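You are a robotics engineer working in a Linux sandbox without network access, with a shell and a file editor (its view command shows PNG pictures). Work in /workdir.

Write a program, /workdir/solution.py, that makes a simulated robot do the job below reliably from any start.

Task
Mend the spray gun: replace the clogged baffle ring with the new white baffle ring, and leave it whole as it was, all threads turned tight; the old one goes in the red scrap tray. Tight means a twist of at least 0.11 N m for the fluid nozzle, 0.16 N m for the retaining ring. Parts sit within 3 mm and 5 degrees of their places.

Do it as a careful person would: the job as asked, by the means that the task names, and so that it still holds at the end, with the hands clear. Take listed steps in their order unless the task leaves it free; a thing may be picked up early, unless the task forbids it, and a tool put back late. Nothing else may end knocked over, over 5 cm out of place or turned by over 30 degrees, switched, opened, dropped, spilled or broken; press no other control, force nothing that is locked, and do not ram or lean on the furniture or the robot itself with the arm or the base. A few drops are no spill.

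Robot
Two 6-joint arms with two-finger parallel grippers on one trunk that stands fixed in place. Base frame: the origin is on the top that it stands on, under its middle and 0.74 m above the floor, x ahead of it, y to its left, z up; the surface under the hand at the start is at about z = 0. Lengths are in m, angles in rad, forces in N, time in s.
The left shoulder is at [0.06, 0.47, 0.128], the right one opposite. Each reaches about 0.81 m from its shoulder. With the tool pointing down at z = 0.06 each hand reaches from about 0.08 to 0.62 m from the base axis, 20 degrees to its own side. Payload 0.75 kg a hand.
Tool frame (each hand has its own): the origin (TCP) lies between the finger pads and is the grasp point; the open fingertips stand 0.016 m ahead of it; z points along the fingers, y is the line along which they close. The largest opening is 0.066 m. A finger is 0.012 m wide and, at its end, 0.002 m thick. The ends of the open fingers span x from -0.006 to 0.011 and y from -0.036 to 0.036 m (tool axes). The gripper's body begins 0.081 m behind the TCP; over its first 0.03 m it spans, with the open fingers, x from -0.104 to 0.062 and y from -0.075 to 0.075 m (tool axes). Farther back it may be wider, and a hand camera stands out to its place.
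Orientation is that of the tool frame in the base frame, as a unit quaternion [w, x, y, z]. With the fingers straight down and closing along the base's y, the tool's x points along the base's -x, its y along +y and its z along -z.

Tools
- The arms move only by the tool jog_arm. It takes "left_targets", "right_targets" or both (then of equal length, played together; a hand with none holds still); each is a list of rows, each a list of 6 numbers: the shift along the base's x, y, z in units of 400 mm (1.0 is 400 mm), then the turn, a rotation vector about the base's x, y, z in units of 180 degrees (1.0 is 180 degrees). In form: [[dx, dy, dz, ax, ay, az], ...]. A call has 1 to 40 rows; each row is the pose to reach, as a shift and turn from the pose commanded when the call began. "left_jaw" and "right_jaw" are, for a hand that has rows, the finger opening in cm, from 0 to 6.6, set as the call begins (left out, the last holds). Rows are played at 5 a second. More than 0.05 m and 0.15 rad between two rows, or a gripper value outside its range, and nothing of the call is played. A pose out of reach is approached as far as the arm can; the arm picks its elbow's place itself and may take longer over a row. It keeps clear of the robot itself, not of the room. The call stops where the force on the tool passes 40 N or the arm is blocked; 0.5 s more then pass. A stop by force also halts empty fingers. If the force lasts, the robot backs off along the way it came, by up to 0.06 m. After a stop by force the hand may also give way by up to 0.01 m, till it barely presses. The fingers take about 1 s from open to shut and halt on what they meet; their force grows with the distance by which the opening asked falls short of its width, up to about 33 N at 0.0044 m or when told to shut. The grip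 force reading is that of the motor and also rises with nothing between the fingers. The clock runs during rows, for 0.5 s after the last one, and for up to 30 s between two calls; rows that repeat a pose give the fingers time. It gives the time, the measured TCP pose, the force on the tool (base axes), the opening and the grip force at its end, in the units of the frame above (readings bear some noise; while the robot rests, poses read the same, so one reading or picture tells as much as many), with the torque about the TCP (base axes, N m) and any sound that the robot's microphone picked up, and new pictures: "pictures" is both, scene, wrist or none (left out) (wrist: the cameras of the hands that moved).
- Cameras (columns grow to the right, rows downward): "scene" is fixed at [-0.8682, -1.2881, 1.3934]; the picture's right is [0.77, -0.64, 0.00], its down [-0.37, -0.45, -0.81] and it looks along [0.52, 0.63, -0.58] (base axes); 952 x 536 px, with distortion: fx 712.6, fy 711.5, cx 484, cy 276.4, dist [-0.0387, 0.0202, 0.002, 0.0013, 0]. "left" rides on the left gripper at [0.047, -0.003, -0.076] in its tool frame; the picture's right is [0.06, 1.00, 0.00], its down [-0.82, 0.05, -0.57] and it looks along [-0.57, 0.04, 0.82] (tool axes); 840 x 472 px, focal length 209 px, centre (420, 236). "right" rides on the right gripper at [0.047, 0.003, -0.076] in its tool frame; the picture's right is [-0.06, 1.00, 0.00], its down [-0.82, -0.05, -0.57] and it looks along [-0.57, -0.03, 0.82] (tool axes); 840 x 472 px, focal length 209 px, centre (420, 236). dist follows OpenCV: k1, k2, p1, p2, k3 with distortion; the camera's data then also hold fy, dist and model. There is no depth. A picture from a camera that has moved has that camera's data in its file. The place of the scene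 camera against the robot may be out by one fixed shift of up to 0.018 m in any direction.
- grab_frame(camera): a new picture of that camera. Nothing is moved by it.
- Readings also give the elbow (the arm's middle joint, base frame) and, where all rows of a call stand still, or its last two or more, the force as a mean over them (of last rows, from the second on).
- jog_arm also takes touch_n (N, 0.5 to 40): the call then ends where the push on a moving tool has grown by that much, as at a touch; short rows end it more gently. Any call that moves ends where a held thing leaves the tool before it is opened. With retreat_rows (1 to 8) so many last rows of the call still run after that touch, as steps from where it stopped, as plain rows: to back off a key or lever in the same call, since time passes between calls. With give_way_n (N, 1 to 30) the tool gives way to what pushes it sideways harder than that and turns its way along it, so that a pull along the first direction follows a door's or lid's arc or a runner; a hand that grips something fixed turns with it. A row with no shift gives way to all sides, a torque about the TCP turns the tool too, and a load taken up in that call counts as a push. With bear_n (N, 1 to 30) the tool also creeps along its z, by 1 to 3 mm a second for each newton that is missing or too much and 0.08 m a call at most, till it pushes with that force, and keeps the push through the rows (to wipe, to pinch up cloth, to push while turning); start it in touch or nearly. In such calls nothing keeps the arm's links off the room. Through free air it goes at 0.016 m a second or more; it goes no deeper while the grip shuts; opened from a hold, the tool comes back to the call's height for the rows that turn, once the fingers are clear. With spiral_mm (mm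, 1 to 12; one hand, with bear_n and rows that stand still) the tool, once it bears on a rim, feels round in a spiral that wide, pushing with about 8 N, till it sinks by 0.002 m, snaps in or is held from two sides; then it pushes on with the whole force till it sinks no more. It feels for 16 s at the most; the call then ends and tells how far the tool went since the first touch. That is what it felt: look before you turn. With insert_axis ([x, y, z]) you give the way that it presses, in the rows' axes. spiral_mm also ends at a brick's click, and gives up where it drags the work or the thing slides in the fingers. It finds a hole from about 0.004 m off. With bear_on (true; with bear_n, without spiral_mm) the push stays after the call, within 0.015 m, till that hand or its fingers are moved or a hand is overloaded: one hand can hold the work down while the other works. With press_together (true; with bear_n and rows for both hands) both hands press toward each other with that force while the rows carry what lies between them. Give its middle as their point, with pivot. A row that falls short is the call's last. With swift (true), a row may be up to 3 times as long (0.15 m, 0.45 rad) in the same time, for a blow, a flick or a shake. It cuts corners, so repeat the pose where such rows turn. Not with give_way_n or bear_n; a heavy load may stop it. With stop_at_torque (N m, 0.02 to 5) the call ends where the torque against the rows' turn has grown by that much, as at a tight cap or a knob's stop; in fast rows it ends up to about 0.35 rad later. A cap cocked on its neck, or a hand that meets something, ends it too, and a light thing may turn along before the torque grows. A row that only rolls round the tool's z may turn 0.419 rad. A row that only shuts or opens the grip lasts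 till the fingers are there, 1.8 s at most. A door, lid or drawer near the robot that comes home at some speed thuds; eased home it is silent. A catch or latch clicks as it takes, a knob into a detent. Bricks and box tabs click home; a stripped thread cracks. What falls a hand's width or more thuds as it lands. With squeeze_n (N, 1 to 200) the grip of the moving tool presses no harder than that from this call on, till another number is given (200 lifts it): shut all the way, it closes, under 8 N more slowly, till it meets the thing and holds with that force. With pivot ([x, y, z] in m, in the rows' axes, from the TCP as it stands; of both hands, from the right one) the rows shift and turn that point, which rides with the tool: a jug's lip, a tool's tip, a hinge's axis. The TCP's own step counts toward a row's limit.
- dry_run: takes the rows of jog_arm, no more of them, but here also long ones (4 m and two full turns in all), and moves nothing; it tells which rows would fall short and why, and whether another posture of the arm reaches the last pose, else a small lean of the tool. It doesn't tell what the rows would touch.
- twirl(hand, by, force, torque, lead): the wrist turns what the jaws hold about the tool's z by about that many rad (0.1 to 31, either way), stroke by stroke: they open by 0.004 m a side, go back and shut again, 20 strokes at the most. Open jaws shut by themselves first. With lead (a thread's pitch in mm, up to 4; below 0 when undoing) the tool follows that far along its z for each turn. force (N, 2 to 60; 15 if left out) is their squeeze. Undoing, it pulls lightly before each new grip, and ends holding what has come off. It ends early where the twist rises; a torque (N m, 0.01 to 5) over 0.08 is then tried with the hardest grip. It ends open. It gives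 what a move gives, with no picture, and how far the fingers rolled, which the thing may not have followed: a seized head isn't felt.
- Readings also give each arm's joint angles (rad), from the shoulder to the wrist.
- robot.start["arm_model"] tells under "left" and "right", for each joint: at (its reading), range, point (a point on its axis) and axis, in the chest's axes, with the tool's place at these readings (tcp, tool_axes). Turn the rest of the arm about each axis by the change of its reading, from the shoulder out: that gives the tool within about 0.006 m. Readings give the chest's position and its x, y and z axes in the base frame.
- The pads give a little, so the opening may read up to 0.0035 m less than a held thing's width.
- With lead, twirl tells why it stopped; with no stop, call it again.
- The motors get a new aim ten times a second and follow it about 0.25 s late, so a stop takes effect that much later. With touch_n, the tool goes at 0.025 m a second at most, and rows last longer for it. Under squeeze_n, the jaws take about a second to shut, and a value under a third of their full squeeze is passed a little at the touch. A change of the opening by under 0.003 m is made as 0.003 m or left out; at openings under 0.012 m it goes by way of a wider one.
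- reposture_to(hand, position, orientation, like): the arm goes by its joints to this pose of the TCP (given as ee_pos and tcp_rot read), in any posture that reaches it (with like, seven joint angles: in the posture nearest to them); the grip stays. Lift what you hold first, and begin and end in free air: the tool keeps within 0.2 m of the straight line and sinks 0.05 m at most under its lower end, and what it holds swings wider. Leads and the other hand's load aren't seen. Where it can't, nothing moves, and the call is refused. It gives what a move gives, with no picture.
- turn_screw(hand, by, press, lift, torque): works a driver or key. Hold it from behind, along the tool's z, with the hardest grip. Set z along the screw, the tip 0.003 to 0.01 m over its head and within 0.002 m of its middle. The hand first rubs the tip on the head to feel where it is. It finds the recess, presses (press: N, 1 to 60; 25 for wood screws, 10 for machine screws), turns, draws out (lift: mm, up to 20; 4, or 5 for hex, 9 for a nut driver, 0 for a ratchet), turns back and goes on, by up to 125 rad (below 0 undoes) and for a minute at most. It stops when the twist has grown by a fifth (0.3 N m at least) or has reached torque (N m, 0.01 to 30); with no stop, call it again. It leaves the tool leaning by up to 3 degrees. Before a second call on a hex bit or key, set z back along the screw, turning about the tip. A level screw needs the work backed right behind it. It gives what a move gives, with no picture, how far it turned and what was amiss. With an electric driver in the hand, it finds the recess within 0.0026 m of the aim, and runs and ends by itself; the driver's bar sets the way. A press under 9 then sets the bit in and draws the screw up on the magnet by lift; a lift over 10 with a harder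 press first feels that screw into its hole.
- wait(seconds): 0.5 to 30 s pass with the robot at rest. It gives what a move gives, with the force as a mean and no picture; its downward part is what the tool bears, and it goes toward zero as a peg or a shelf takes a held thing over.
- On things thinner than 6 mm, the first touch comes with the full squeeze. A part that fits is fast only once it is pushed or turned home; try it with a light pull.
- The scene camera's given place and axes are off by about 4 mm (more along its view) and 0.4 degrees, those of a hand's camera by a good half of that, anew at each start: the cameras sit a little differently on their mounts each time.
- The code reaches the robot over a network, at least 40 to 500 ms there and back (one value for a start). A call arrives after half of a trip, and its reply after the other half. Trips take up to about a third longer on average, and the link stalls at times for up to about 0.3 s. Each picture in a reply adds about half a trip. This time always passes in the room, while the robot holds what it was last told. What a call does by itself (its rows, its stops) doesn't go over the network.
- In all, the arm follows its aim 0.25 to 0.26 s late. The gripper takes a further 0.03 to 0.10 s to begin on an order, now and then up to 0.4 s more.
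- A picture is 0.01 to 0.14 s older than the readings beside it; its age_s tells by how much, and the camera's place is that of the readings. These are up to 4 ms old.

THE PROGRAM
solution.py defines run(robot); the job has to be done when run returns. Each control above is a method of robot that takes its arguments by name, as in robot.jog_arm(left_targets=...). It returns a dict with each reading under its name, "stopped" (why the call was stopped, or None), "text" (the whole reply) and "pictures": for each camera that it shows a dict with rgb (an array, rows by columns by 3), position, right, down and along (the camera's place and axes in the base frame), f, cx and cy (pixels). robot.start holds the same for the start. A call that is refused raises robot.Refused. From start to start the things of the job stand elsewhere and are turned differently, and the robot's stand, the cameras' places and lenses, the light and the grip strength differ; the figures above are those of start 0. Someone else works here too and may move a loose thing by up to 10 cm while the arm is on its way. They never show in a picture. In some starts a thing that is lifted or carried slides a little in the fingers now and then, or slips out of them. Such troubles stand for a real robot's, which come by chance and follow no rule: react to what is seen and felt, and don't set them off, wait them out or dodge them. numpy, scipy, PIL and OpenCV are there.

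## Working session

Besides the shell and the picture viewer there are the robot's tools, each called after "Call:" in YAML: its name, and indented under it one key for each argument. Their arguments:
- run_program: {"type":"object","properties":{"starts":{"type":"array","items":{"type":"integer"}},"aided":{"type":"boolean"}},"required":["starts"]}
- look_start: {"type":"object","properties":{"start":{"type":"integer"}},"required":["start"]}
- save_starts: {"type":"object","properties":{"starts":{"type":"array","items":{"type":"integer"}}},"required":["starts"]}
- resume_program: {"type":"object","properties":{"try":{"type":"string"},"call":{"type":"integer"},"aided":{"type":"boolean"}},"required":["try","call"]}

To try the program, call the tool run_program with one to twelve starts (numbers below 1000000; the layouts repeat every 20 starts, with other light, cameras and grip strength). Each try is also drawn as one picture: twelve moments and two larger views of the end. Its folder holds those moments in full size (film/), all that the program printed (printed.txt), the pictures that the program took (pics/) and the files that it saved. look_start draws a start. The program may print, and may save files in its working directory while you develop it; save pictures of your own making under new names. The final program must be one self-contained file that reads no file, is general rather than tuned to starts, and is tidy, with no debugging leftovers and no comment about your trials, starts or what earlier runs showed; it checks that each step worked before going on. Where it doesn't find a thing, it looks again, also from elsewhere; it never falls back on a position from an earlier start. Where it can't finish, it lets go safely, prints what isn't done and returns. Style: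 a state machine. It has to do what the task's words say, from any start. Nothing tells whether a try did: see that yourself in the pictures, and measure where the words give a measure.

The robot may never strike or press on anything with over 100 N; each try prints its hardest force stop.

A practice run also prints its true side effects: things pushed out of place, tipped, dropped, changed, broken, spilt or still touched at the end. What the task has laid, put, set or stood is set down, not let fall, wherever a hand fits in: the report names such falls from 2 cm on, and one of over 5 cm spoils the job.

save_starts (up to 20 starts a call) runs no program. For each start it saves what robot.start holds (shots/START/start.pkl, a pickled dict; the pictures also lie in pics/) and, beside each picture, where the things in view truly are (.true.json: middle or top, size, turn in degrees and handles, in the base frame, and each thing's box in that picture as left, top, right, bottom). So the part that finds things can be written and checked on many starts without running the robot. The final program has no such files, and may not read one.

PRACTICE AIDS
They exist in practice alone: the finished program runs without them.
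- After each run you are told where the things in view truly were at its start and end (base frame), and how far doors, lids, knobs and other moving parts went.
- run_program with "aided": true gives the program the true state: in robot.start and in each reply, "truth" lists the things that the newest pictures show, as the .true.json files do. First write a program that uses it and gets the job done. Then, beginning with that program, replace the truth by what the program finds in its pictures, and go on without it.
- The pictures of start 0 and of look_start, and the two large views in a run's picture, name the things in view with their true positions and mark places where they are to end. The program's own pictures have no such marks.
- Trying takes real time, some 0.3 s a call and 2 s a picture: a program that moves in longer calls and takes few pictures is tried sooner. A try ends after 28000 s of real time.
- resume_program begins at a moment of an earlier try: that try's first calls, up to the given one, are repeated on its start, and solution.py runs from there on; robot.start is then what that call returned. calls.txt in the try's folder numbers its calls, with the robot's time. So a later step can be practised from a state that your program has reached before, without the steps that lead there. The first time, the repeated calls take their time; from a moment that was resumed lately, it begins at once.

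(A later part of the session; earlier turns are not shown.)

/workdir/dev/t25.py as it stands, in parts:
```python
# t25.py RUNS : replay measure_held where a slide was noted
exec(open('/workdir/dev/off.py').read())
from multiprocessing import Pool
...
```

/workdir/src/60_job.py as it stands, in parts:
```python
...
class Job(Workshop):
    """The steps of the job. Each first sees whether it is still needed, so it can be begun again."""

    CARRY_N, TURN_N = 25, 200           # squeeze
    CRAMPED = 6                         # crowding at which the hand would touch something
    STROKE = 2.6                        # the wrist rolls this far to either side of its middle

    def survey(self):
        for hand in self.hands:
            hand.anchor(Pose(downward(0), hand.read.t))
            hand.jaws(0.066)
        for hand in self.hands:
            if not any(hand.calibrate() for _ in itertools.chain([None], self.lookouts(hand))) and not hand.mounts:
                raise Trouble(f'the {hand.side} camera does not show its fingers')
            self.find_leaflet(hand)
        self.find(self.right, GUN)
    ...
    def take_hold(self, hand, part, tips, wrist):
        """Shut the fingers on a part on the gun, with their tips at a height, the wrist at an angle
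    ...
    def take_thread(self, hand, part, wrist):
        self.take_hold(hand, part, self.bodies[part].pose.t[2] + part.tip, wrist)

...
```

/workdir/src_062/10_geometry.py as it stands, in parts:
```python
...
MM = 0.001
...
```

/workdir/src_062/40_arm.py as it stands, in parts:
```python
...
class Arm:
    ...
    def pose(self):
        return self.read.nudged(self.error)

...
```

```bash
cd /workdir; cat src/45_eye.py; cat src/50_shop.py
```

```text
class Hand(Arm):
    """An arm with its camera. The arm's readings are off by an amount that depends on its posture,
    so the hand keeps its corrections station by station."""

    GIVE = [0, 1.5 * DEG, 2 * DEG, 1.5 * MM, 0.4 * MM, 1.2 * MM]       # how a part may settle between the pads

    def __init__(self, robot, side):
        super().__init__(robot, side)
        self.mount, self.mounts = MOUNTS[side], []
        self.station, self.corrections = None, {}
        self.bearing = self.error                               # the error at the last thorough look
        self.part = self.held = None                            # what it holds, and its body in the tool frame
        self.slid = False

    @property
    def camera(self):
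        return self.pose @ self.mount

    def switch(self, station):
        self.corrections[self.station] = self.error, self.sag.copy()
        self.station = station
        self.error, self.sag = self.corrections.get(station, (self.error, self.sag))

    def view(self, close=False):
        """A new picture, with the fingers and what they hold measured and covered."""
        view = View(self.robot.grab_frame(camera=self.side)['pictures'][self.side])
        view.cover_fingers(self.mount, self.gap)
        if self.held:
            self.measure_held(view, close)
            view.cover(self.mount, self.held)
        return view

    def calibrate(self):
        """Find how the camera sits on its mount from the outline of the open fingers. Light and background
        can mislead, so this tells of success only once two pictures agree."""
        view = self.view()
        view.covered[:] = 0
        fingers = Body([Finger(1, self.gap), Finger(-1, self.gap)], Pose())
        mount = view.fit(MOUNTS[self.side], Pose(), slack(0.15, 0.15, 2, 3), [fingers], COARSE)
        if fingers.seen(0.6, 20):
            self.mounts.append((fingers.support / fingers.edges, mount))
            share, self.mount = max(self.mounts, key=lambda entry: entry[0])
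            return share > 0.85 and sum(np.linalg.norm(other.t - self.mount.t) < MM for _, other in self.mounts) > 1
        return False

    def hold(self, part, pose):
        """Note that the fingers have shut on a part that lay at a pose."""
        inside = part.squared(self.pose.inv() @ pose)
        self.part, self.held, self.slid = part, Body(part.body(pose).solids, inside, self.GIVE), False
        self.held.prior = inside

    def measure_held(self, view, close):
        """Follow the held part as it settles between the pads. Where it fits badly, see if it has slid,
        unless it is close to things whose edges would pass for its own."""
        def sought(solids, pose, reach, prior=None):
            reach = np.array([0, 0, 0, reach[0], 0, reach[1]]) * MM
            twist, score = view.search(self.mount, [Body(solids, pose)], reach, slack(1, 1, 0.7, 1))
            body = Body(solids, pose.nudged(twist), self.GIVE)
            body.prior = prior or body.pose
            return score, body

        def fitted(body):
            view.fit(Pose(), self.mount, slack(), [body], FINE)
            return body

        pose, shape, middle = self.held.pose, self.part.shape, Pose(t=self.held.pose(self.part.middle))
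        body = fitted(sought(self.held.solids, pose, (2, 1), self.held.prior)[1])
        if not close and not body.seen(0.7, 15):
            stayed = fitted(sought(shape, body.pose, (2, 2))[1])
            swung = [middle @ Pose(rot([0, angle * DEG, 0])) @ middle.inv() @ pose for angle in range(-42, 43, 6)]
            moved = fitted(max((sought(shape, other, (12, 12)) for other in swung), key=lambda guess: guess[0])[1])
            if moved.seen(0.65, 20) and moved.support / moved.edges > stayed.support / (stayed.edges + 1) + 0.33:
                body, self.slid = moved, True
        if body.seen(0.4, 12):
            self.held = body

    def locate(self, view, station, known=None, sure=False):
        """Look for a station all over a picture. Gives its pose or None, and corrects the tool's tilt and height.
        `sure` tells that the pose at which it was known before is beyond doubt."""
        self.error = self.error * [1, 1, 0, 0, 0, 1]
        guesses, fits = [], []
        for patch in view.blobs(self.camera, station.colour, station.mark[2], 150)[:4]:
            centre = np.median(patch, axis=0)
            on_bench = 0.03 < centre[0] < 0.47 and abs(centre[1]) < 0.55
            if on_bench and (not known or np.linalg.norm(centre - known.t) < 0.22):
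                for yaw in np.arange(0, station.period, 10 * DEG):
                    body = Body(station.solids, Pose.upright(*centre - rot(UP * yaw) @ station.mark, yaw))
                    twist, score = view.search(self.camera, [body], slack(xy=48), slack(xy=6), span=4.5)
                    guesses.append((score, body.pose.nudged(twist)))
        guesses = [pose for _, pose in sorted(guesses, key=lambda guess: -guess[0])[:6]]
        play = slack(3, 0, 0, 6)
        for pose in guesses + ([known] if known else []):
            body = Body(station.solids, pose, slack(0, 10, 40))
            body.pose = pose.nudged(view.search(self.camera, [body], slack(0, 6, 16), slack(0, 2, 2), span=2)[0])
            tool = view.fit(self.pose, self.mount, play, [body], MEDIUM if pose is known else COARSE[2:])
            if body.seen(0.38, 25):
                surprise = ((tool.twist_from(self.pose) / (play + 1e-3)) ** 2).sum()
                crowned = view.search(tool @ self.mount, [Body(station.crown, body.pose)], slack(xy=12), slack(xy=1))[1]
                as_before = sure and abs(wrap(body.pose.yaw - known.yaw, station.period)) < 20 * DEG
                merit = 60 * max(0, crowned) + 20 * as_before + 5 * (pose is known) - 2 * surprise
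                fits.append((body.support - 0.4 * body.edges + merit, body.pose, tool))
        if not fits:
            return None
        _, pose, tool = max(fits, key=lambda fit: fit[0])
        self.error = self.bearing = tool.twist_from(self.read)
        return pose


# ---------------------------------------------------------------- workshop

PLAY = {FINE[0]: slack(0.15, 0.3, 1, 1), MEDIUM[0]: slack(1, 1, 3, 3), COARSE[0]: slack(3, 2, 12, 6)}


class Workshop:
    """The two hands, what is known of the things on the bench, and how to look at them."""

    CRUISE = 0.24
    LEAFLET_TOP, LEAFLET_SLOPE = 0.265, 0.36
    FIXTURES = [(np.array(top), radius) for *top, radius in           # the robot's mast and the feet of its arms
                [(0, 0, 0.08, 0.05), (-0.02, 0, 0.7, 0.025), (0, 0.47, 0.17, 0.09), (0, -0.47, 0.17, 0.09)]]
    LOOKOUTS = [(0.18, 0.12, 0), (0.18, 0.3, 0), (0.32, 0.2, 0), (0.2, 0.0, 60), (0.25, 0.25, 90), (0.1, 0.25, 0)]

    def __init__(self, robot):
        self.robot = robot
        self.right, self.left = self.hands = Hand(robot, 'right'), Hand(robot, 'left')
        self.bodies = {BENCH: Body([], Pose())}     # station or part: its body
        self.places = {}                            # part: its station, the hand that holds it, or None if lost
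        self.leads = collections.defaultdict(list)  # part: where it was lost, and has seemed to be since
        self.search_heading = 0.0                   # changes after each search in vain
        self.sure = set()                           # the stations on which a part has been seen
        self.leaflet = np.zeros((0, 2))             # points of the bench that the upright leaflet shuts off

    def other(self, hand):
        return self.left if hand is self.right else self.right

    def parts_at(self, place):
        return [part for part in self.places if self.places[part] is place]

    def note(self, part, place, pose):
        self.places[part], self.bodies[part] = place, part.body(pose)

    def middle(self, part):
        return self.bodies[part].pose(part.middle)

    def neighbours(self, part):
        """The other parts that lie about, or did when they were last seen."""
        return [other for other in self.places if other is not part and self.bodies[other].pose.t[2] < 0.05]

    def on_gun(self, z, yaw=0.0):
        return self.bodies[GUN].pose @ Pose.upright(0, 0, z, yaw)

    def head(self, but):
        """The bodies that make up the gun's head, but for one part."""
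        parts = self.parts_at(GUN)
        stem = Body(POST if parts else NECK, self.bodies[GUN].pose)
        return [stem] + [self.bodies[part] for part in parts if part is not but]

    def pin(self):
        return self.bodies[BOARD].pose(PIN)

    def support(self, point):
        """Where a part at a point of the bench would belong, and at what height it would lie."""
        for station in (BOARD, TRAY, GUN):
            plate, local = station.solids[0], self.bodies[station].pose.inv()(point)
            if station is BOARD and np.linalg.norm((local - PIN)[:2]) < 6 * MM:
                return BOARD, PIN[2]
            if (plate.low < local)[:2].all() and (local < plate.high)[:2].all():
                return BENCH if station is GUN else station, station.floor
        return BENCH, 0.0

    def clearance(self, part, point, berth=20 * MM):
        """The room between a part at a point of the bench and the other things there, giving the leaflet a berth."""
        others = [(self.middle(other), other.radius) for other in self.neighbours(part)] + self.FIXTURES
        if part is not NEW_BAFFLE:
            others.append((self.pin(), PIN_RADIUS))
        if self.support(point)[0] is BENCH and len(self.leaflet):
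            others.append((self.leaflet[np.linalg.norm(self.leaflet - point[:2], axis=1).argmin()], berth))
        return min(np.linalg.norm(middle[:2] - point[:2]) - radius for middle, radius in others) - part.radius

    # -- looking

    def shift(self, station, pose):
        """Note a station's new pose. What is on it goes along."""
        for part in self.parts_at(station):
            self.bodies[part].pose = pose @ self.bodies[station].pose.inv() @ self.bodies[part].pose
        self.bodies[station] = Body(station.solids, pose)

    def sight(self, hand, station):
        """Take a picture and place the station by it."""
        if station is BENCH:
            self.level(hand, hand.view())
            return True
        known = self.bodies[station].pose if station in self.bodies else None
        pose = hand.locate(hand.view(), station, known, station in self.sure)
        if pose:
            yaw = known.yaw + wrap(pose.yaw - known.yaw, station.period) if known else pose.yaw
            self.shift(station, Pose.upright(*pose.t, yaw))
        return pose is not None

    def level(self, hand, view):
        """Over the bare bench, what is in sight of the stations tells the hand's tilt and height."""
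        bodies = {station: Body(station.solids, self.bodies[station].pose, slack(0, 4, 12))
                  for station in (GUN, BOARD, TRAY)}
        tool = view.fit(hand.pose, hand.mount, slack(1, 0, 0, 3), list(bodies.values()), COARSE)
        if sum(body.support for body in bodies.values()) > 30:
            hand.error = hand.bearing = tool.twist_from(hand.read)
            for station, body in bodies.items():
                if body.seen(0.6, 20):
                    self.shift(station, body.pose)

    def find_leaflet(self, hand):
        """Level the hand by any station in sight, and note what is seen of the leaflet."""
        view = hand.view()
        any(hand.locate(view, station) for station in (GUN, BOARD, TRAY))
        for patch in view.blobs(hand.camera, 'paper', 0, 3000):
            points = np.unique(patch[:, :2].round(2), axis=0)
            self.leaflet = np.vstack([self.leaflet, points[(abs(points - [0.44, 0]) < [0.17, 0.42]).all(axis=1)]])

    def lookouts(self, hand):
        """Take the hand to one place after another from which it sees its side of the bench."""
        mirror = 1 if hand is self.left else -1
        self.retire(self.other(hand))
        for x, y, heading in self.LOOKOUTS:
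            pose = Pose(downward(-mirror * heading * DEG), [x, mirror * y, 0.27])
            if hand.reach(pose) is not None:
                hand.glide(pose)
                yield

    def find(self, hand, station):
        """Look for a station from where the hand is, then from elsewhere."""
        if not any(self.sight(hand, station) for _ in itertools.chain([None], self.lookouts(hand))):
            raise Trouble(f'the {station.name} is not to be seen')

    def look(self, hand, focus=None, reaches=MEDIUM):
        """Correct the hand's pose against its station; measure the part in focus and tell if it is seen."""
        view, station = hand.view(close=reaches is FINE), hand.station
        if station is BENCH and reaches is COARSE:
            self.level(hand, view)
        base, target = self.bodies[station], [self.bodies[focus]] if focus else []
        if station is GUN:
            others = self.head(focus)
        else:
            others = [self.bodies[part].shadow() for part in self.parts_at(station) if part is not focus]
        fixed, veil = [base] + others, [body.shadow() for body in target]

        def fitted(bodies, schedule, start):
            prior = hand.read.nudged(hand.bearing) if reaches is FINE else hand.pose
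            return view.fit(prior, hand.mount, PLAY[reaches[0]], bodies, schedule, start)

        if reaches is FINE:
            tool = fitted(fixed + veil, FINE, hand.pose)
        else:
            starts = [hand.pose, fitted([base] + [body.shadow() for body in others] + veil, reaches, hand.pose)]
            if station is GUN:
                starts[:0] = [self.centre_head(view, start, hand.mount, others + target, reaches is COARSE)
                              for start in starts]
            options = []
            for start in starts[:3]:
                tool = fitted(fixed + (target if station is GUN else veil), MEDIUM[2:], start)
                merit = sum(body.support - 0.3 * body.edges for body in fixed + target)
                options.append((merit - 2 * len(options), base.seen(0.3, 10), tool))
            _, steady, tool = max(options, key=lambda option: option[0])
            if not steady and station is not BENCH:
                raise Trouble(f'the {station.name} is not where it was')
        seen = False
        if focus:
            body, before = target[0], target[0].pose
            self.aim_at(view, tool @ hand.mount, focus, fixed, reaches is FINE)
            closer = fitted(fixed + target, FINE, tool)
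            self.vouch(view, closer @ hand.mount, focus, body)
            share = min(0.4 * focus.contrast, 0.27 if focus.on_side(body.pose) else 1)
            seen = (body.seen(0.3 if station is GUN else share, 12)
                    and (focus is NEW_BAFFLE or np.linalg.norm(self.middle(focus) - self.pin()) > 9 * MM))
            body.slack, body.prior = slack(), None
            tool, body.pose = (closer, body.pose) if seen else (tool, before)
            self.sure |= {station} if seen else set()
< truncated lines 279-394 >
...e tray's walls."""
        by_tray = (abs(self.bodies[TRAY].pose.inv()(point)) < TRAY.solids[0].high + 8 * MM)[:2].all()
        return (0 < point[0] < 0.5 and abs(point[1]) < 0.6 and self.clearance(part, point, 0) > -8 * MM
                and (part is OLD_BAFFLE or not by_tray))

    def cover_known(self, view, camera, part):
        """Mask the edges that belong to other things than the part."""
        for station in (BOARD, TRAY, GUN):
            view.paint(camera.inv()(self.bodies[station].pose(station.solids[0].hull)), None)
        for other in self.neighbours(part):
            view.paint(camera.inv()(self.bodies[other].pose(other.hull)), edge=5)
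        for patch in view.blobs(camera, 'paper', 0, 3000):
            if np.median(patch[:, 0]) > 0.35:
                view.paint(camera.inv()(patch))
        if part is not NEW_BAFFLE:
            pin = [self.pin() + circle(8) * PIN_RADIUS + UP * z for z in (-6 * MM, 6 * MM)]
            view.paint(camera.inv()(np.vstack(pin)), edge=5)

    def review(self, hand):
        """See that the parts at the hand's station are still in their places; look round for those that are not."""
        for part in self.parts_at(hand.station):
            if not self.look(hand, part, COARSE) and self.bodies[part].edges > 25 and not self.spot(hand, part):
                self.places[part] = None

    def confirm(self, hand, part):
        """Look at a spotted part from other sides till two views agree on how it lies."""
        def agree(first, second):
            along = first.R[:, 2] @ second.R[:, 2]
            symmetric = part.on_side(first) and 180 * DEG in part.postures
            near = np.linalg.norm(first(part.middle) - second(part.middle)) < 0.02
            return near and max(along, -along * symmetric) > 0.75

        earlier = []
        for _ in range(4):
            earlier.append(self.bodies[part].pose)
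            if not (self.hover(hand, self.middle(part), hand.pose.yaw + 90 * DEG) and self.spot(hand, part, near=True)):
                break
            if any(agree(self.bodies[part].pose, pose) for pose in earlier):
                return True
        return False

    def gain(self, shots, part, body, share):
        """How much better some views of the gun's head are explained with a part's body on it than without.
        An edge counts for it if more than a share of it is found."""
        total = 0.0
        for (view, camera), (sign, extra) in itertools.product(shots, [(1, [body]), (-1, [])]):
            bodies = [Body(other.solids, other.pose, other.slack) for other in extra + self.head(part)]
            view.fit(camera, Pose(), slack(), bodies, FINE)
            total += sign * sum(other.support - share * other.edges for other in bodies)
        return total

    def on_head(self, hand, part):
        """See whether a lost part has slid back onto the gun's head."""
        yaw = self.bodies[part].pose.yaw
        share = 0.6 if part in (OLD_BAFFLE, NEW_BAFFLE) else 0.47       # the bare neck is much like a baffle
        for z in np.arange(part.rest, part.clear, 10 * MM):
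            self.note(part, GUN, Pose.upright(*self.on_gun(z).t, yaw))
            if (self.look(hand, part, COARSE) and self.bodies[part].seen(share, 20)
                    and self.gain([(hand.view(), hand.camera)], part, self.bodies[part], 0.4) > 4):
                return True
        return False

    def perched(self, hand, part, share):
        """See from several sides whether a lost part hangs askew on the gun's head, and note how."""
        start, shots = hand.pose, []
        for forward, aside in [(0, 0), (0.03, 0.045), (0.03, -0.045), (-0.02, 0.045), (-0.02, -0.045)]:
            tool = start.shifted(rot(UP * start.yaw) @ [forward, aside, abs(aside) / 2])
            if not shots or len(shots) < 3 and self.ease(hand, tool) < 5:
                hand.glide(tool)
                self.look(hand, reaches=COARSE)
                shots.append((hand.view(), hand.camera))
        gain, body = max(((self.gain(shots, part, body, share), body) for body in self.hangings(shots, part)),
                         key=lambda option: option[0])
        self.places[part], self.bodies[part] = PERCH, body
        return len(shots) > 1 and gain > 30 * share

    def hangings(self, shots, part):
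        """The likeliest ways in which some views show a part on the gun's head."""
        def at(pose):
            return Body(part.solids if pose.tilt < 25 * DEG else part.figure, pose, slack(1, 1, 0.4, 0.4))

        centre, head, guesses = self.on_gun((part.home + part.clear) / 2 + 3 * MM).t + part.middle, self.head(part), []
        reach = slack(xy=18, z=(part.clear - part.home) / 2 / MM + 6)
        for tilt in np.array([8, 20, 34, 50, 68, 90, 115, 140, 165]) * DEG:
            for axis in circle(int(4 + 14 * np.sin(tilt))):
                R = rot(axis * tilt) @ rot(UP * self.bodies[part].pose.yaw)
                pose = Pose(R, centre - R @ part.middle)
                twist, score = search(shots, [at(pose)], reach, slack(xy=3, z=3), span=3)
                guesses.append((score, pose.nudged(twist)))
        for _, pose in sorted(guesses, key=lambda guess: -guess[0])[:10]:
            for reach, step in [(slack(8, 8, 2, 2), slack(8, 8, 1, 2)), (slack(3, 3, 1, 1), slack(3, 3, 0.5, 1))] * 2:
                pose = pose.nudged(search(shots, [at(pose)], reach, step, head, span=step[5] / MM)[0])
            yield at(pose)

    def searches(self, hand, part, origin):
        """Look for a part ever farther from where it was lost, then with the other hand. Tell each time if it shows."""
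        def take_bearings(seeker):
            self.rise(seeker)
            seeker.jaws(0.066)
            self.visit_gun(seeker, part)

        def scan(seeker, least, most):
            for point in sorted(points, key=lambda point: np.linalg.norm(point - origin)):
                if least <= np.linalg.norm(point - origin) < most and self.hover(seeker, point, self.search_heading):
                    yield self.spot(seeker, part) and self.confirm(seeker, part)

        points = [origin + step[3:] for step in grid(slack(xy=800), slack(xy=100))]
        points = [point for point in points if 0.06 < point[0] < 0.42 and abs(point[1]) < 0.55]
        over_head = np.linalg.norm(origin - self.on_gun(part.clear + 0.02).t) < 0.08
        if over_head or hand.station is None:
            take_bearings(hand)
        yield over_head and self.on_head(hand, part)
        yield from scan(hand, 0, 0.15)
        take_bearings(hand)
        yield self.perched(hand, part, 0.7)
        yield from scan(hand, 0.15, 1)
        take_bearings(self.other(hand))
        yield from scan(self.other(hand), 0, 1)
        take_bearings(hand)
        yield self.perched(hand, part, 0.35)

    def seek(self, hand, part):
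        """Find a lost part. A place where it has twice seemed to be, but could not be taken, is passed over."""
        leads, last = self.leads[part], self.bodies[part].pose
        leads[:] = leads or [last.t]
        for shows in self.searches(hand, part, leads[0]):
            if shows and sum(np.linalg.norm(self.middle(part) - lead) < 0.025 for lead in leads[1:]) < 2:
                leads.append(self.middle(part))
                return
            self.note(part, None, last)
        del leads[1:]
        self.search_heading += 135 * DEG
        raise Trouble(f'the {part.name} is nowhere to be seen')

    # -- getting about

    @staticmethod
    def first_in_reach(hand, R, points):
        for point in points:
            joints = hand.reach(Pose(R, point))
            if joints is not None and joints[2] > 0.55:
                return Pose(R, point)
        return None

    def aloft(self, hand, pose):
        """A pose at cruising height, drawn in toward the shoulder where the arm is too short."""
        above, inward = np.r_[pose.t[:2], self.CRUISE], unit((hand.shoulder - pose.t) * [1, 1, 0])
        points = [above + back * inward for back in np.arange(0, 0.13, 0.015)]
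        return self.first_in_reach(hand, pose.R, points) or Pose(pose.R, above)

    def rise(self, hand):
        """Go straight up, out of harm's way, as far as the arm reaches."""
        heights = np.arange(self.CRUISE, hand.pose.t[2] + 0.005, -0.005)
        target = self.first_in_reach(hand, hand.pose.R, [[*hand.pose.t[:2], z] for z in heights])
        if target:
            hand.glide(target)
        target = self.aloft(hand, hand.pose)
        if hand.station is BENCH and hand.pose.t[2] < self.CRUISE - 0.015 and hand.reach(target) is not None:
            hand.glide(target)

    @staticmethod
    def travel(hand, pose):
        """Go to a pose without sinking before the hand is over it."""
        over = Pose(pose.R, [*pose.t[:2], hand.pose.t[2]])
        if over.t[2] > pose.t[2] and np.linalg.norm(over.t - hand.pose.t) > 0.04 and hand.reach(over) is not None:
            hand.glide(over)
        hand.glide(pose)

    def retire(self, hand):
        """Take a hand to its own side of the bench."""
        home = hand.shoulder * [0, 0.9, 0] + [0.25, 0, 0.29]
        if np.linalg.norm(hand.pose.t - home) > 0.04:
            self.rise(hand)
            hand.switch(None)
            hand.glide(Pose(downward(0), home))

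    def visit(self, hand, station, vantage):
        """Go to the pose `vantage()` over a station, and take bearings there."""
        if hand.station is not station:
            self.retire(self.other(hand))
            self.rise(hand)
            hand.switch(station)
        elif np.linalg.norm((vantage().t - hand.pose.t)[:2]) > 0.01:
            self.rise(hand)
        for _ in range(3):
            self.travel(hand, vantage())
            self.find(hand, station)
            if np.linalg.norm(vantage().t - hand.pose.t) < 0.035:
                return
        raise Trouble(f'the {hand.side} hand does not get over the {station.name}')

    def hover(self, hand, point, heading):
        """Bring the hand to a new view of a point of the bench, and tell if it could: as low, as near to a heading
        and as straight over the point as there is room."""
        def shows(camera):
            across, down, depth = camera.inv()(point * [1, 1, 0])
            fresh = hand.station is not BENCH or np.linalg.norm(camera.t - hand.camera.t) > 0.04
            return fresh and abs(across) < depth and -0.85 * depth < down < -0.25 * depth

        shifts = [shift for shift in grid(slack(xy=120), slack(xy=40))[:, 3:] if np.linalg.norm(shift) <= 0.12]
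        options = itertools.product(shifts, (0.1, 0.16, self.CRUISE), np.array([0, 1, -1, 2, -2, 3, -3, 4]) * 45 * DEG)
        for shift, z, turn in sorted(options, key=lambda way: np.linalg.norm(way[0]) + way[1] + 0.01 * abs(way[2])):
            low, high = (Pose(downward(heading + turn), [*(point + shift)[:2], level]) for level in (z, self.CRUISE))
            if (shows(low @ hand.mount) and not self.crowding(low, RING)
                    and self.ease(hand, low) + self.ease(hand, high) < 3):
                self.retire(self.other(hand))
                self.rise(hand)
                hand.switch(BENCH)
                hand.glide(high)
                hand.glide(low)
                self.level(hand, hand.view())
                return True
        return False

    def lean_over(self, hand, pose, lean):
        """Go to `pose(lean)`. Leaning forward changes the arm's error much, so take bearings on the way."""
        for between in np.arange(10 * DEG, lean - 2 * DEG, 12 * DEG):
            hand.glide(pose(between))
            self.look(hand, reaches=COARSE)
        hand.glide(pose(lean))

    def ease(self, hand, pose):
        """What speaks against a tool pose: an elbow or a wrist near its stops, or standing out
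        toward the end of the bench. Infinite out of reach."""
        joints = hand.reach(pose)
        if joints is None:
            return np.inf
        excess = [abs(joints[2] - 1.7) - 0.9, abs(joints[5]) - 2.6, joints[4] - 2.05,
                  10 * (abs(hand.elbow(joints)[1]) - 0.55), 10 * (abs(pose(UP * -0.12)[1]) - 0.41)]
        return 10 * np.maximum(excess, 0).sum()

    def strain_at_gun(self, hand, pose):
        """`ease`, and how badly the camera sees the vice: it is best seen to one side of the hand,
        and leaves the picture as the camera's side of the hand goes down."""
        aslant = abs(wrap(pose.yaw - self.bodies[GUN].pose.yaw - np.pi))
        return self.ease(hand, pose) + abs(aslant - 90 * DEG) / (45 * DEG) + 10 * max(0, -pose.R[2, 0] - 0.25)

    def stance(self, hand, part):
        """The heading and the least lean with which a hand works on a part at the gun."""
        best = (np.inf,)
        for lean in np.array([0, -8, 8, -16, 16, -24, 24, -32, -40]) * DEG:
            for heading in HEADINGS if best[0] > abs(lean) / (8 * DEG) else []:
                pose = Pose(downward(heading, lean), self.on_gun(part.clear + 0.04).t)
                best = min(best, (self.strain_at_gun(hand, pose) + abs(lean) / (8 * DEG), heading, lean))
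        if best[0] == np.inf:
            raise Trouble(f'the gun is out of reach for the {hand.side} arm')
        return best[1:]

    def visit_gun(self, hand, part):
        stance = self.stance(hand, part)
        self.visit(hand, GUN, lambda: Pose(downward(*stance), self.on_gun(part.clear + 0.04).t))
        return stance

    def crowding(self, pose, part):
        """How far the gripper at a pose cuts into a margin around the gun, the other parts, the leaflet
        and the robot's own posts."""
        half = part.width / 2 / MM + 7
        probes = [[3, half, 14, 4], [2, half + 6, -4, 10], [0, half + 14, -22, 16], [0, 65, -95, 15], [50, 0, -85, 20],
                  [-92, 0, -97, 16], [-55, 0, -97, 16], [0, 0, -150, 40], [0, 0, -200, 45]]
        probes = np.array(probes + [[x, -y, z, r] for x, y, z, r in probes[:4]]) * MM
        points = pose(probes[:, :3])
        gun = self.bodies[GUN].pose
        posts = [(gun([x * MM, 0, top * MM]), radius * MM)
                 for x, top, radius in [(0, 191, 25), (22, 125, 22), (-40, 112, 20), (-82, 112, 50), (-130, 95, 22)]]
        posts += [(np.r_[self.middle(other)[:2], self.bodies[other].pose(other.hull)[:, 2].max()], other.radius)
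                  for other in self.neighbours(part)]
        posts.append((self.pin() + UP * 7 * MM, PIN_RADIUS * (part is not NEW_BAFFLE)))
        posts = self.FIXTURES + ([] if self.places.get(part) is PERCH else posts)
        gaps = [np.maximum(np.linalg.norm((points - top)[:, :2], axis=1) - radius, points[:, 2] - top[2])
                for top, radius in posts]
        if len(self.leaflet):
            feet = points[:, None, :2] - points[:, None, 2:] * [self.LEAFLET_SLOPE, 0]
            nearest = np.linalg.norm(feet - self.leaflet, axis=2).min(axis=1)
            gaps.append(np.maximum(nearest, points[:, 2] - self.LEAFLET_TOP))
        return max(0, 12 * MM - (gaps - probes[:, 3]).min()) / (3 * MM)
```

```bash
cd /workdir; python3 - <<'E'
import sys;sys.path.insert(0,'/workdir/dev');from sub import sub
sub('src/60_job.py',
("""    STROKE = 2.6                        # the wrist rolls this far to either side of its middle
""","""    STROKE = 2.6                        # the wrist rolls this far to either side of its middle
    HEADROOM = 5.5 * MM                 # keeps turning fingertips off what lies under a threaded part
"""),
("self.take_hold(hand, part, self.bodies[part].pose.t[2] + part.tip, wrist)","self.take_hold(hand, part, self.bodies[part].pose.t[2] + self.HEADROOM, wrist)"))
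E
dev/b.sh 'TROUBLES=16'
```

```text
(no output)
```

Call:
run_program:
  starts: [5019,5119,5101,5103,5106,5108,5110,5112]
  aided: true

```text
start 5019: the program ran to its end; ended at 1805 s after 997 calls; force stops 0; side effects: none; picture: runs/065_start5019/film.png
truly, at the start (base frame, m): spray gun vice middle [0.224, -0.037, 0.083], turned -68.0 degrees; white baffle ring middle [0.32, -0.214, 0.019], turned -93.0 degrees; brass air cap middle [0.25, -0.086, 0.173], turned -68.0 degrees; fluid nozzle middle [0.25, -0.086, 0.167], turned -68.0 degrees; retaining ring middle [0.25, -0.086, 0.149], turned -68.0 degrees; red scrap tray inside top [0.226, 0.235, 0.004], turned -107.0 degrees; gun parts board middle [0.296, -0.287, 0.011], turned -93.0 degrees; spray gun leaflet middle [0.463, 0.064, 0.133], turned -80.0 degrees; red scrap tray middle [0.226, 0.235, 0.014], turned -107.0 degrees
truly, at the end (base frame, m): spray gun vice middle [0.223, -0.038, 0.083], turned -69.0 degrees; brass air cap middle [0.25, -0.087, 0.172], turned -69.0 degrees; retaining ring middle [0.25, -0.087, 0.149], turned -30.0 degrees; clogged baffle ring middle [0.226, 0.233, 0.009], turned -51.0 degrees; red scrap tray inside top [0.226, 0.235, 0.004], turned -107.0 degrees; gun parts board middle [0.296, -0.287, 0.011], turned -93.0 degrees; red scrap tray middle [0.226, 0.235, 0.014], turned -107.0 degrees
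 997 The spray gun is mended.
END clear the hands 997 cpu 55

start 5119: the program ran to its end; ended at 1544 s after 952 calls; force stops 0; side effects: none; picture: runs/065_start5119/film.png
truly, at the start (base frame, m): spray gun vice middle [0.224, -0.038, 0.083], turned -68.0 degrees; white baffle ring middle [0.32, -0.214, 0.019], turned -93.0 degrees; brass air cap middle [0.25, -0.086, 0.173], turned -68.0 degrees; fluid nozzle middle [0.25, -0.086, 0.167], turned -68.0 degrees; retaining ring middle [0.25, -0.086, 0.149], turned -68.0 degrees; red scrap tray inside top [0.226, 0.234, 0.004], turned -107.0 degrees; gun parts board middle [0.296, -0.288, 0.011], turned -93.0 degrees; spray gun leaflet middle [0.463, 0.064, 0.133], turned -80.0 degrees; red scrap tray middle [0.226, 0.234, 0.014], turned -107.0 degrees
truly, at the end (base frame, m): spray gun vice middle [0.224, -0.038, 0.083], turned -69.0 degrees; brass air cap middle [0.25, -0.087, 0.172], turned -69.0 degrees; fluid nozzle middle [0.25, -0.087, 0.167], turned -40.0 degrees; retaining ring middle [0.25, -0.087, 0.149], turned -32.0 degrees; clogged baffle ring middle [0.226, 0.234, 0.009], turned 128.0 degrees; red scrap tray inside top [0.226, 0.234, 0.004], turned -107.0 degrees; gun parts board middle [0.296, -0.287, 0.011], turned -93.0 degrees; red scrap tray middle [0.226, 0.234, 0.014], turned -107.0 degrees
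 952 The spray gun is mended.
END clear the hands 952 cpu 54

start 5101: the program ran to its end; ended at 1606 s after 977 calls; force stops 0; side effects: none; picture: runs/065_start5101/film.png
truly, at the start (base frame, m): spray gun vice middle [0.201, 0.043, 0.083], turned -73.0 degrees; white baffle ring middle [0.169, -0.203, 0.019], turned -58.0 degrees; brass air cap middle [0.223, -0.007, 0.173], turned -73.0 degrees; fluid nozzle middle [0.223, -0.007, 0.167], turned -73.0 degrees; retaining ring middle [0.223, -0.007, 0.149], turned -73.0 degrees; red scrap tray inside top [0.134, 0.256, 0.004], turned -113.0 degrees; spray gun leaflet middle [0.419, -0.069, 0.133], turned -91.0 degrees; red scrap tray middle [0.134, 0.256, 0.014], turned -113.0 degrees; gun parts board middle [0.192, -0.277, 0.011], turned -58.0 degrees
truly, at the end (base frame, m): spray gun vice middle [0.201, 0.043, 0.083], turned -74.0 degrees; brass air cap middle [0.223, -0.007, 0.172], turned -75.0 degrees; retaining ring middle [0.223, -0.007, 0.149], turned -36.0 degrees; clogged baffle ring middle [0.134, 0.254, 0.009], turned 76.0 degrees; red scrap tray inside top [0.134, 0.256, 0.004], turned -113.0 degrees; gun parts board middle [0.193, -0.277, 0.011], turned -57.0 degrees; red scrap tray middle [0.134, 0.256, 0.014], turned -113.0 degrees; first print browser page middle [0.212, -0.742, 0.553], turned to -44.0 degrees (shut -55.0, open 55.0); spray gun leaflet middle [0.419, -0.069, 0.133], turned -91.0 degrees
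truly, parts that move: first print browser page turns from -55 (shut) to 55 (open) degrees: -44 at the start, -44 to -44 on the way, -44 at the end
 977 The spray gun is mended.
END clear the hands 977 cpu 56

start 5103: the program ran to its end; ended at 1602 s after 965 calls; force stops 0; side effects: none; picture: runs/065_start5103/film.png
truly, at the start (base frame, m): spray gun vice middle [0.232, 0.079, 0.083], turned -111.0 degrees; white baffle ring middle [0.255, -0.173, 0.019], turned -81.0 degrees; brass air cap middle [0.218, 0.025, 0.173], turned -111.0 degrees; retaining ring middle [0.218, 0.025, 0.149], turned -111.0 degrees; red scrap tray inside top [0.219, 0.304, 0.004], turned -120.0 degrees; first print browser page middle [0.313, -0.692, 0.553], turned to -44.0 degrees (shut -55.0, open 55.0); red scrap tray middle [0.219, 0.304, 0.014], turned -120.0 degrees; spray gun leaflet middle [0.483, -0.053, 0.133], turned -82.0 degrees; gun parts board middle [0.247, -0.251, 0.011], turned -81.0 degrees
truly, at the end (base frame, m): spray gun vice middle [0.23, 0.079, 0.083], turned -112.0 degrees; brass air cap middle [0.216, 0.026, 0.172], turned -114.0 degrees; retaining ring middle [0.216, 0.026, 0.149], turned 138.0 degrees; clogged baffle ring middle [0.218, 0.303, 0.009], turned 54.0 degrees; red scrap tray inside top [0.219, 0.304, 0.004], turned -120.0 degrees; red scrap tray middle [0.219, 0.304, 0.014], turned -120.0 degrees; gun parts board middle [0.247, -0.251, 0.011], turned -81.0 degrees; first print browser page middle [0.313, -0.692, 0.553], turned to -44.0 degrees (shut -55.0, open 55.0)
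truly, parts that move: first print browser page turns from -55 (shut) to 55 (open) degrees: -44 at the start, -44 to -44 on the way, -44 at the end
 965 The spray gun is mended.
END clear the hands 965 cpu 57

start 5106: the program ran to its end; ended at 1570 s after 1017 calls; force stops 0; side effects: none; picture: runs/065_start5106/film.png
truly, at the start (base frame, m): spray gun vice middle [0.27, 0.071, 0.083], turned -104.0 degrees; white baffle ring middle [0.322, -0.11, 0.019], turned -104.0 degrees; brass air cap middle [0.264, 0.016, 0.173], turned -104.0 degrees; fluid nozzle middle [0.264, 0.016, 0.167], turned -104.0 degrees; retaining ring middle [0.264, 0.016, 0.149], turned -104.0 degrees; red scrap tray inside top [0.264, 0.339, 0.004], turned -72.0 degrees; gun parts board middle [0.285, -0.178, 0.011], turned -104.0 degrees; red scrap tray middle [0.264, 0.339, 0.014], turned -72.0 degrees; spray gun leaflet middle [0.517, 0.127, 0.133], turned -81.0 degrees
truly, at the end (base frame, m): spray gun vice middle [0.269, 0.072, 0.083], turned -105.0 degrees; brass air cap middle [0.262, 0.018, 0.172], turned -104.0 degrees; retaining ring middle [0.262, 0.017, 0.149], turned -74.0 degrees; clogged baffle ring middle [0.266, 0.337, 0.009], turned -74.0 degrees; red scrap tray inside top [0.264, 0.339, 0.004], turned -72.0 degrees; red scrap tray middle [0.264, 0.339, 0.014], turned -72.0 degrees; first print browser page middle [0.363, -0.642, 0.553], turned to -44.0 degrees (shut -55.0, open 55.0); gun parts board middle [0.285, -0.178, 0.011], turned -104.0 degrees; second print browser page middle [0.346, -0.707, 0.553], turned to -36.0 degrees (shut -55.0, open 55.0); spray gun leaflet middle [0.517, 0.127, 0.133], turned -81.0 degrees
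truly, parts that move: first print browser page turns from -55 (shut) to 55 (open) degrees: -44 at the start, -44 to -44 on the way, -44 at the end; second print browser page turns from -55 (shut) to 55 (open) degrees: -36 at the start, -36 to -36 on the way, -36 at the end
1017 The spray gun is mended.
END clear the hands 1017 cpu 59

start 5108: the program ran to its end; ended at 1416 s after 992 calls; force stops 0; side effects: none; picture: runs/065_start5108/film.png
truly, at the start (base frame, m): spray gun vice middle [0.234, -0.01, 0.083], turned -106.0 degrees; white baffle ring middle [0.236, -0.205, 0.019], turned -74.0 degrees; brass air cap middle [0.226, -0.065, 0.173], turned -106.0 degrees; fluid nozzle middle [0.226, -0.065, 0.167], turned -106.0 degrees; retaining ring middle [0.226, -0.065, 0.149], turned -106.0 degrees; red scrap tray inside top [0.224, 0.24, 0.004], turned -82.0 degrees; spray gun leaflet middle [0.461, -0.146, 0.133], turned -96.0 degrees; gun parts board middle [0.237, -0.282, 0.011], turned -74.0 degrees; red scrap tray middle [0.224, 0.24, 0.014], turned -82.0 degrees
truly, at the end (base frame, m): spray gun vice middle [0.234, -0.01, 0.083], turned -106.0 degrees; brass air cap middle [0.225, -0.064, 0.172], turned -107.0 degrees; retaining ring middle [0.225, -0.065, 0.149], turned 122.0 degrees; clogged baffle ring middle [0.225, 0.24, 0.009], turned 118.0 degrees; red scrap tray inside top [0.224, 0.24, 0.004], turned -82.0 degrees; gun parts board middle [0.237, -0.282, 0.011], turned -74.0 degrees; red scrap tray middle [0.224, 0.24, 0.014], turned -82.0 degrees; spray gun leaflet middle [0.461, -0.146, 0.133], turned -96.0 degrees; first print browser page middle [0.262, -0.742, 0.553], turned to -44.0 degrees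 (shut -55.0, open 55.0)
truly, parts that move: first print browser page turns from -55 (shut) to 55 (open) degrees: -44 at the start, -44 to -44 on the way, -44 at the end
 992 The spray gun is mended.
END clear the hands 992 cpu 56

start 5110: the program ran to its end; ended at 8485 s after 2858 calls; force stops 0; side effects: sg worn on the floor; sg worn was dropped, not set down; picture: runs/065_start5110/film.png
truly, at the start (base frame, m): spray gun vice middle [0.248, -0.093, 0.083], turned -106.0 degrees; white baffle ring middle [0.22, -0.262, 0.019], turned -73.0 degrees; brass air cap middle [0.239, -0.148, 0.173], turned -106.0 degrees; fluid nozzle middle [0.239, -0.148, 0.167], turned -106.0 degrees; retaining ring middle [0.239, -0.148, 0.149], turned -106.0 degrees; red scrap tray inside top [0.261, 0.216, 0.004], turned -70.0 degrees; spray gun leaflet middle [0.46, -0.124, 0.133], turned -87.0 degrees; gun parts board middle [0.222, -0.339, 0.011], turned -73.0 degrees; red scrap tray middle [0.261, 0.216, 0.014], turned -70.0 degrees
truly, at the end (base frame, m): spray gun vice middle [0.248, -0.093, 0.083], turned -106.0 degrees; white baffle ring middle [0.22, -0.261, 0.019], turned -73.0 degrees; brass air cap middle [0.229, -0.355, 0.027], turned -16.0 degrees; fluid nozzle middle [0.217, -0.319, 0.022], turned -133.0 degrees; retaining ring middle [0.246, -0.415, 0.02], turned 33.0 degrees; red scrap tray inside top [0.261, 0.216, 0.004], turned -70.0 degrees; gun parts board middle [0.223, -0.339, 0.011], turned -73.0 degrees; red scrap tray middle [0.261, 0.216, 0.014], turned -70.0 degrees; spray gun leaflet middle [0.46, -0.124, 0.133], turned -87.0 degrees
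 320 TROUBLE scrap the old baffle : the left arm was stopped: stopped in row 5 (left hand): the held thing left
 390 perched clogged baffle ring False [ 229.1 -149.3  145.7] t34 a139  7s
 619 perched clogged baffle ring True [ 238.5 -146.5  149.6] t171 a139  8s
2830 perched clogged baffle ring True [ 243.8 -153.7  148.7] t34 a41  8s
2852 TROUBLE scrap the old baffle : the fingers did not shut on the clogged baffle ring
2858 Not done: scrap the old baffle, fit the new baffle, align the new baffle, fit the nozzle, tighten the nozzle, fit the cap, fi
END scrap the old baffle 2858 cpu 3169

start 5112: the program ran to its end; ended at 1613 s after 991 calls; force stops 0; side effects: none; picture: runs/065_start5112/film.png
truly, at the start (base frame, m): spray gun vice middle [0.279, -0.021, 0.083], turned -114.0 degrees; white baffle ring middle [0.344, -0.273, 0.019], turned -125.0 degrees; brass air cap middle [0.263, -0.074, 0.173], turned -114.0 degrees; fluid nozzle middle [0.263, -0.074, 0.167], turned -114.0 degrees; retaining ring middle [0.263, -0.074, 0.149], turned -114.0 degrees; red scrap tray inside top [0.343, 0.198, 0.004], turned -85.0 degrees; red scrap tray middle [0.343, 0.198, 0.014], turned -85.0 degrees; gun parts board middle [0.285, -0.324, 0.011], turned -125.0 degrees; spray gun leaflet middle [0.565, -0.177, 0.133], turned -90.0 degrees
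truly, at the end (base frame, m): spray gun vice middle [0.278, -0.022, 0.083], turned -114.0 degrees; brass air cap middle [0.263, -0.075, 0.172], turned -115.0 degrees; retaining ring middle [0.263, -0.075, 0.149], turned 119.0 degrees; clogged baffle ring middle [0.345, 0.197, 0.009], turned -51.0 degrees; red scrap tray inside top [0.343, 0.198, 0.004], turned -85.0 degrees; gun parts board middle [0.285, -0.324, 0.011], turned -125.0 degrees; red scrap tray middle [0.343, 0.198, 0.014], turned -85.0 degrees; spray gun leaflet middle [0.565, -0.177, 0.133], turned -90.0 degrees
 991 The spray gun is mended.
END clear the hands 991 cpu 53
```

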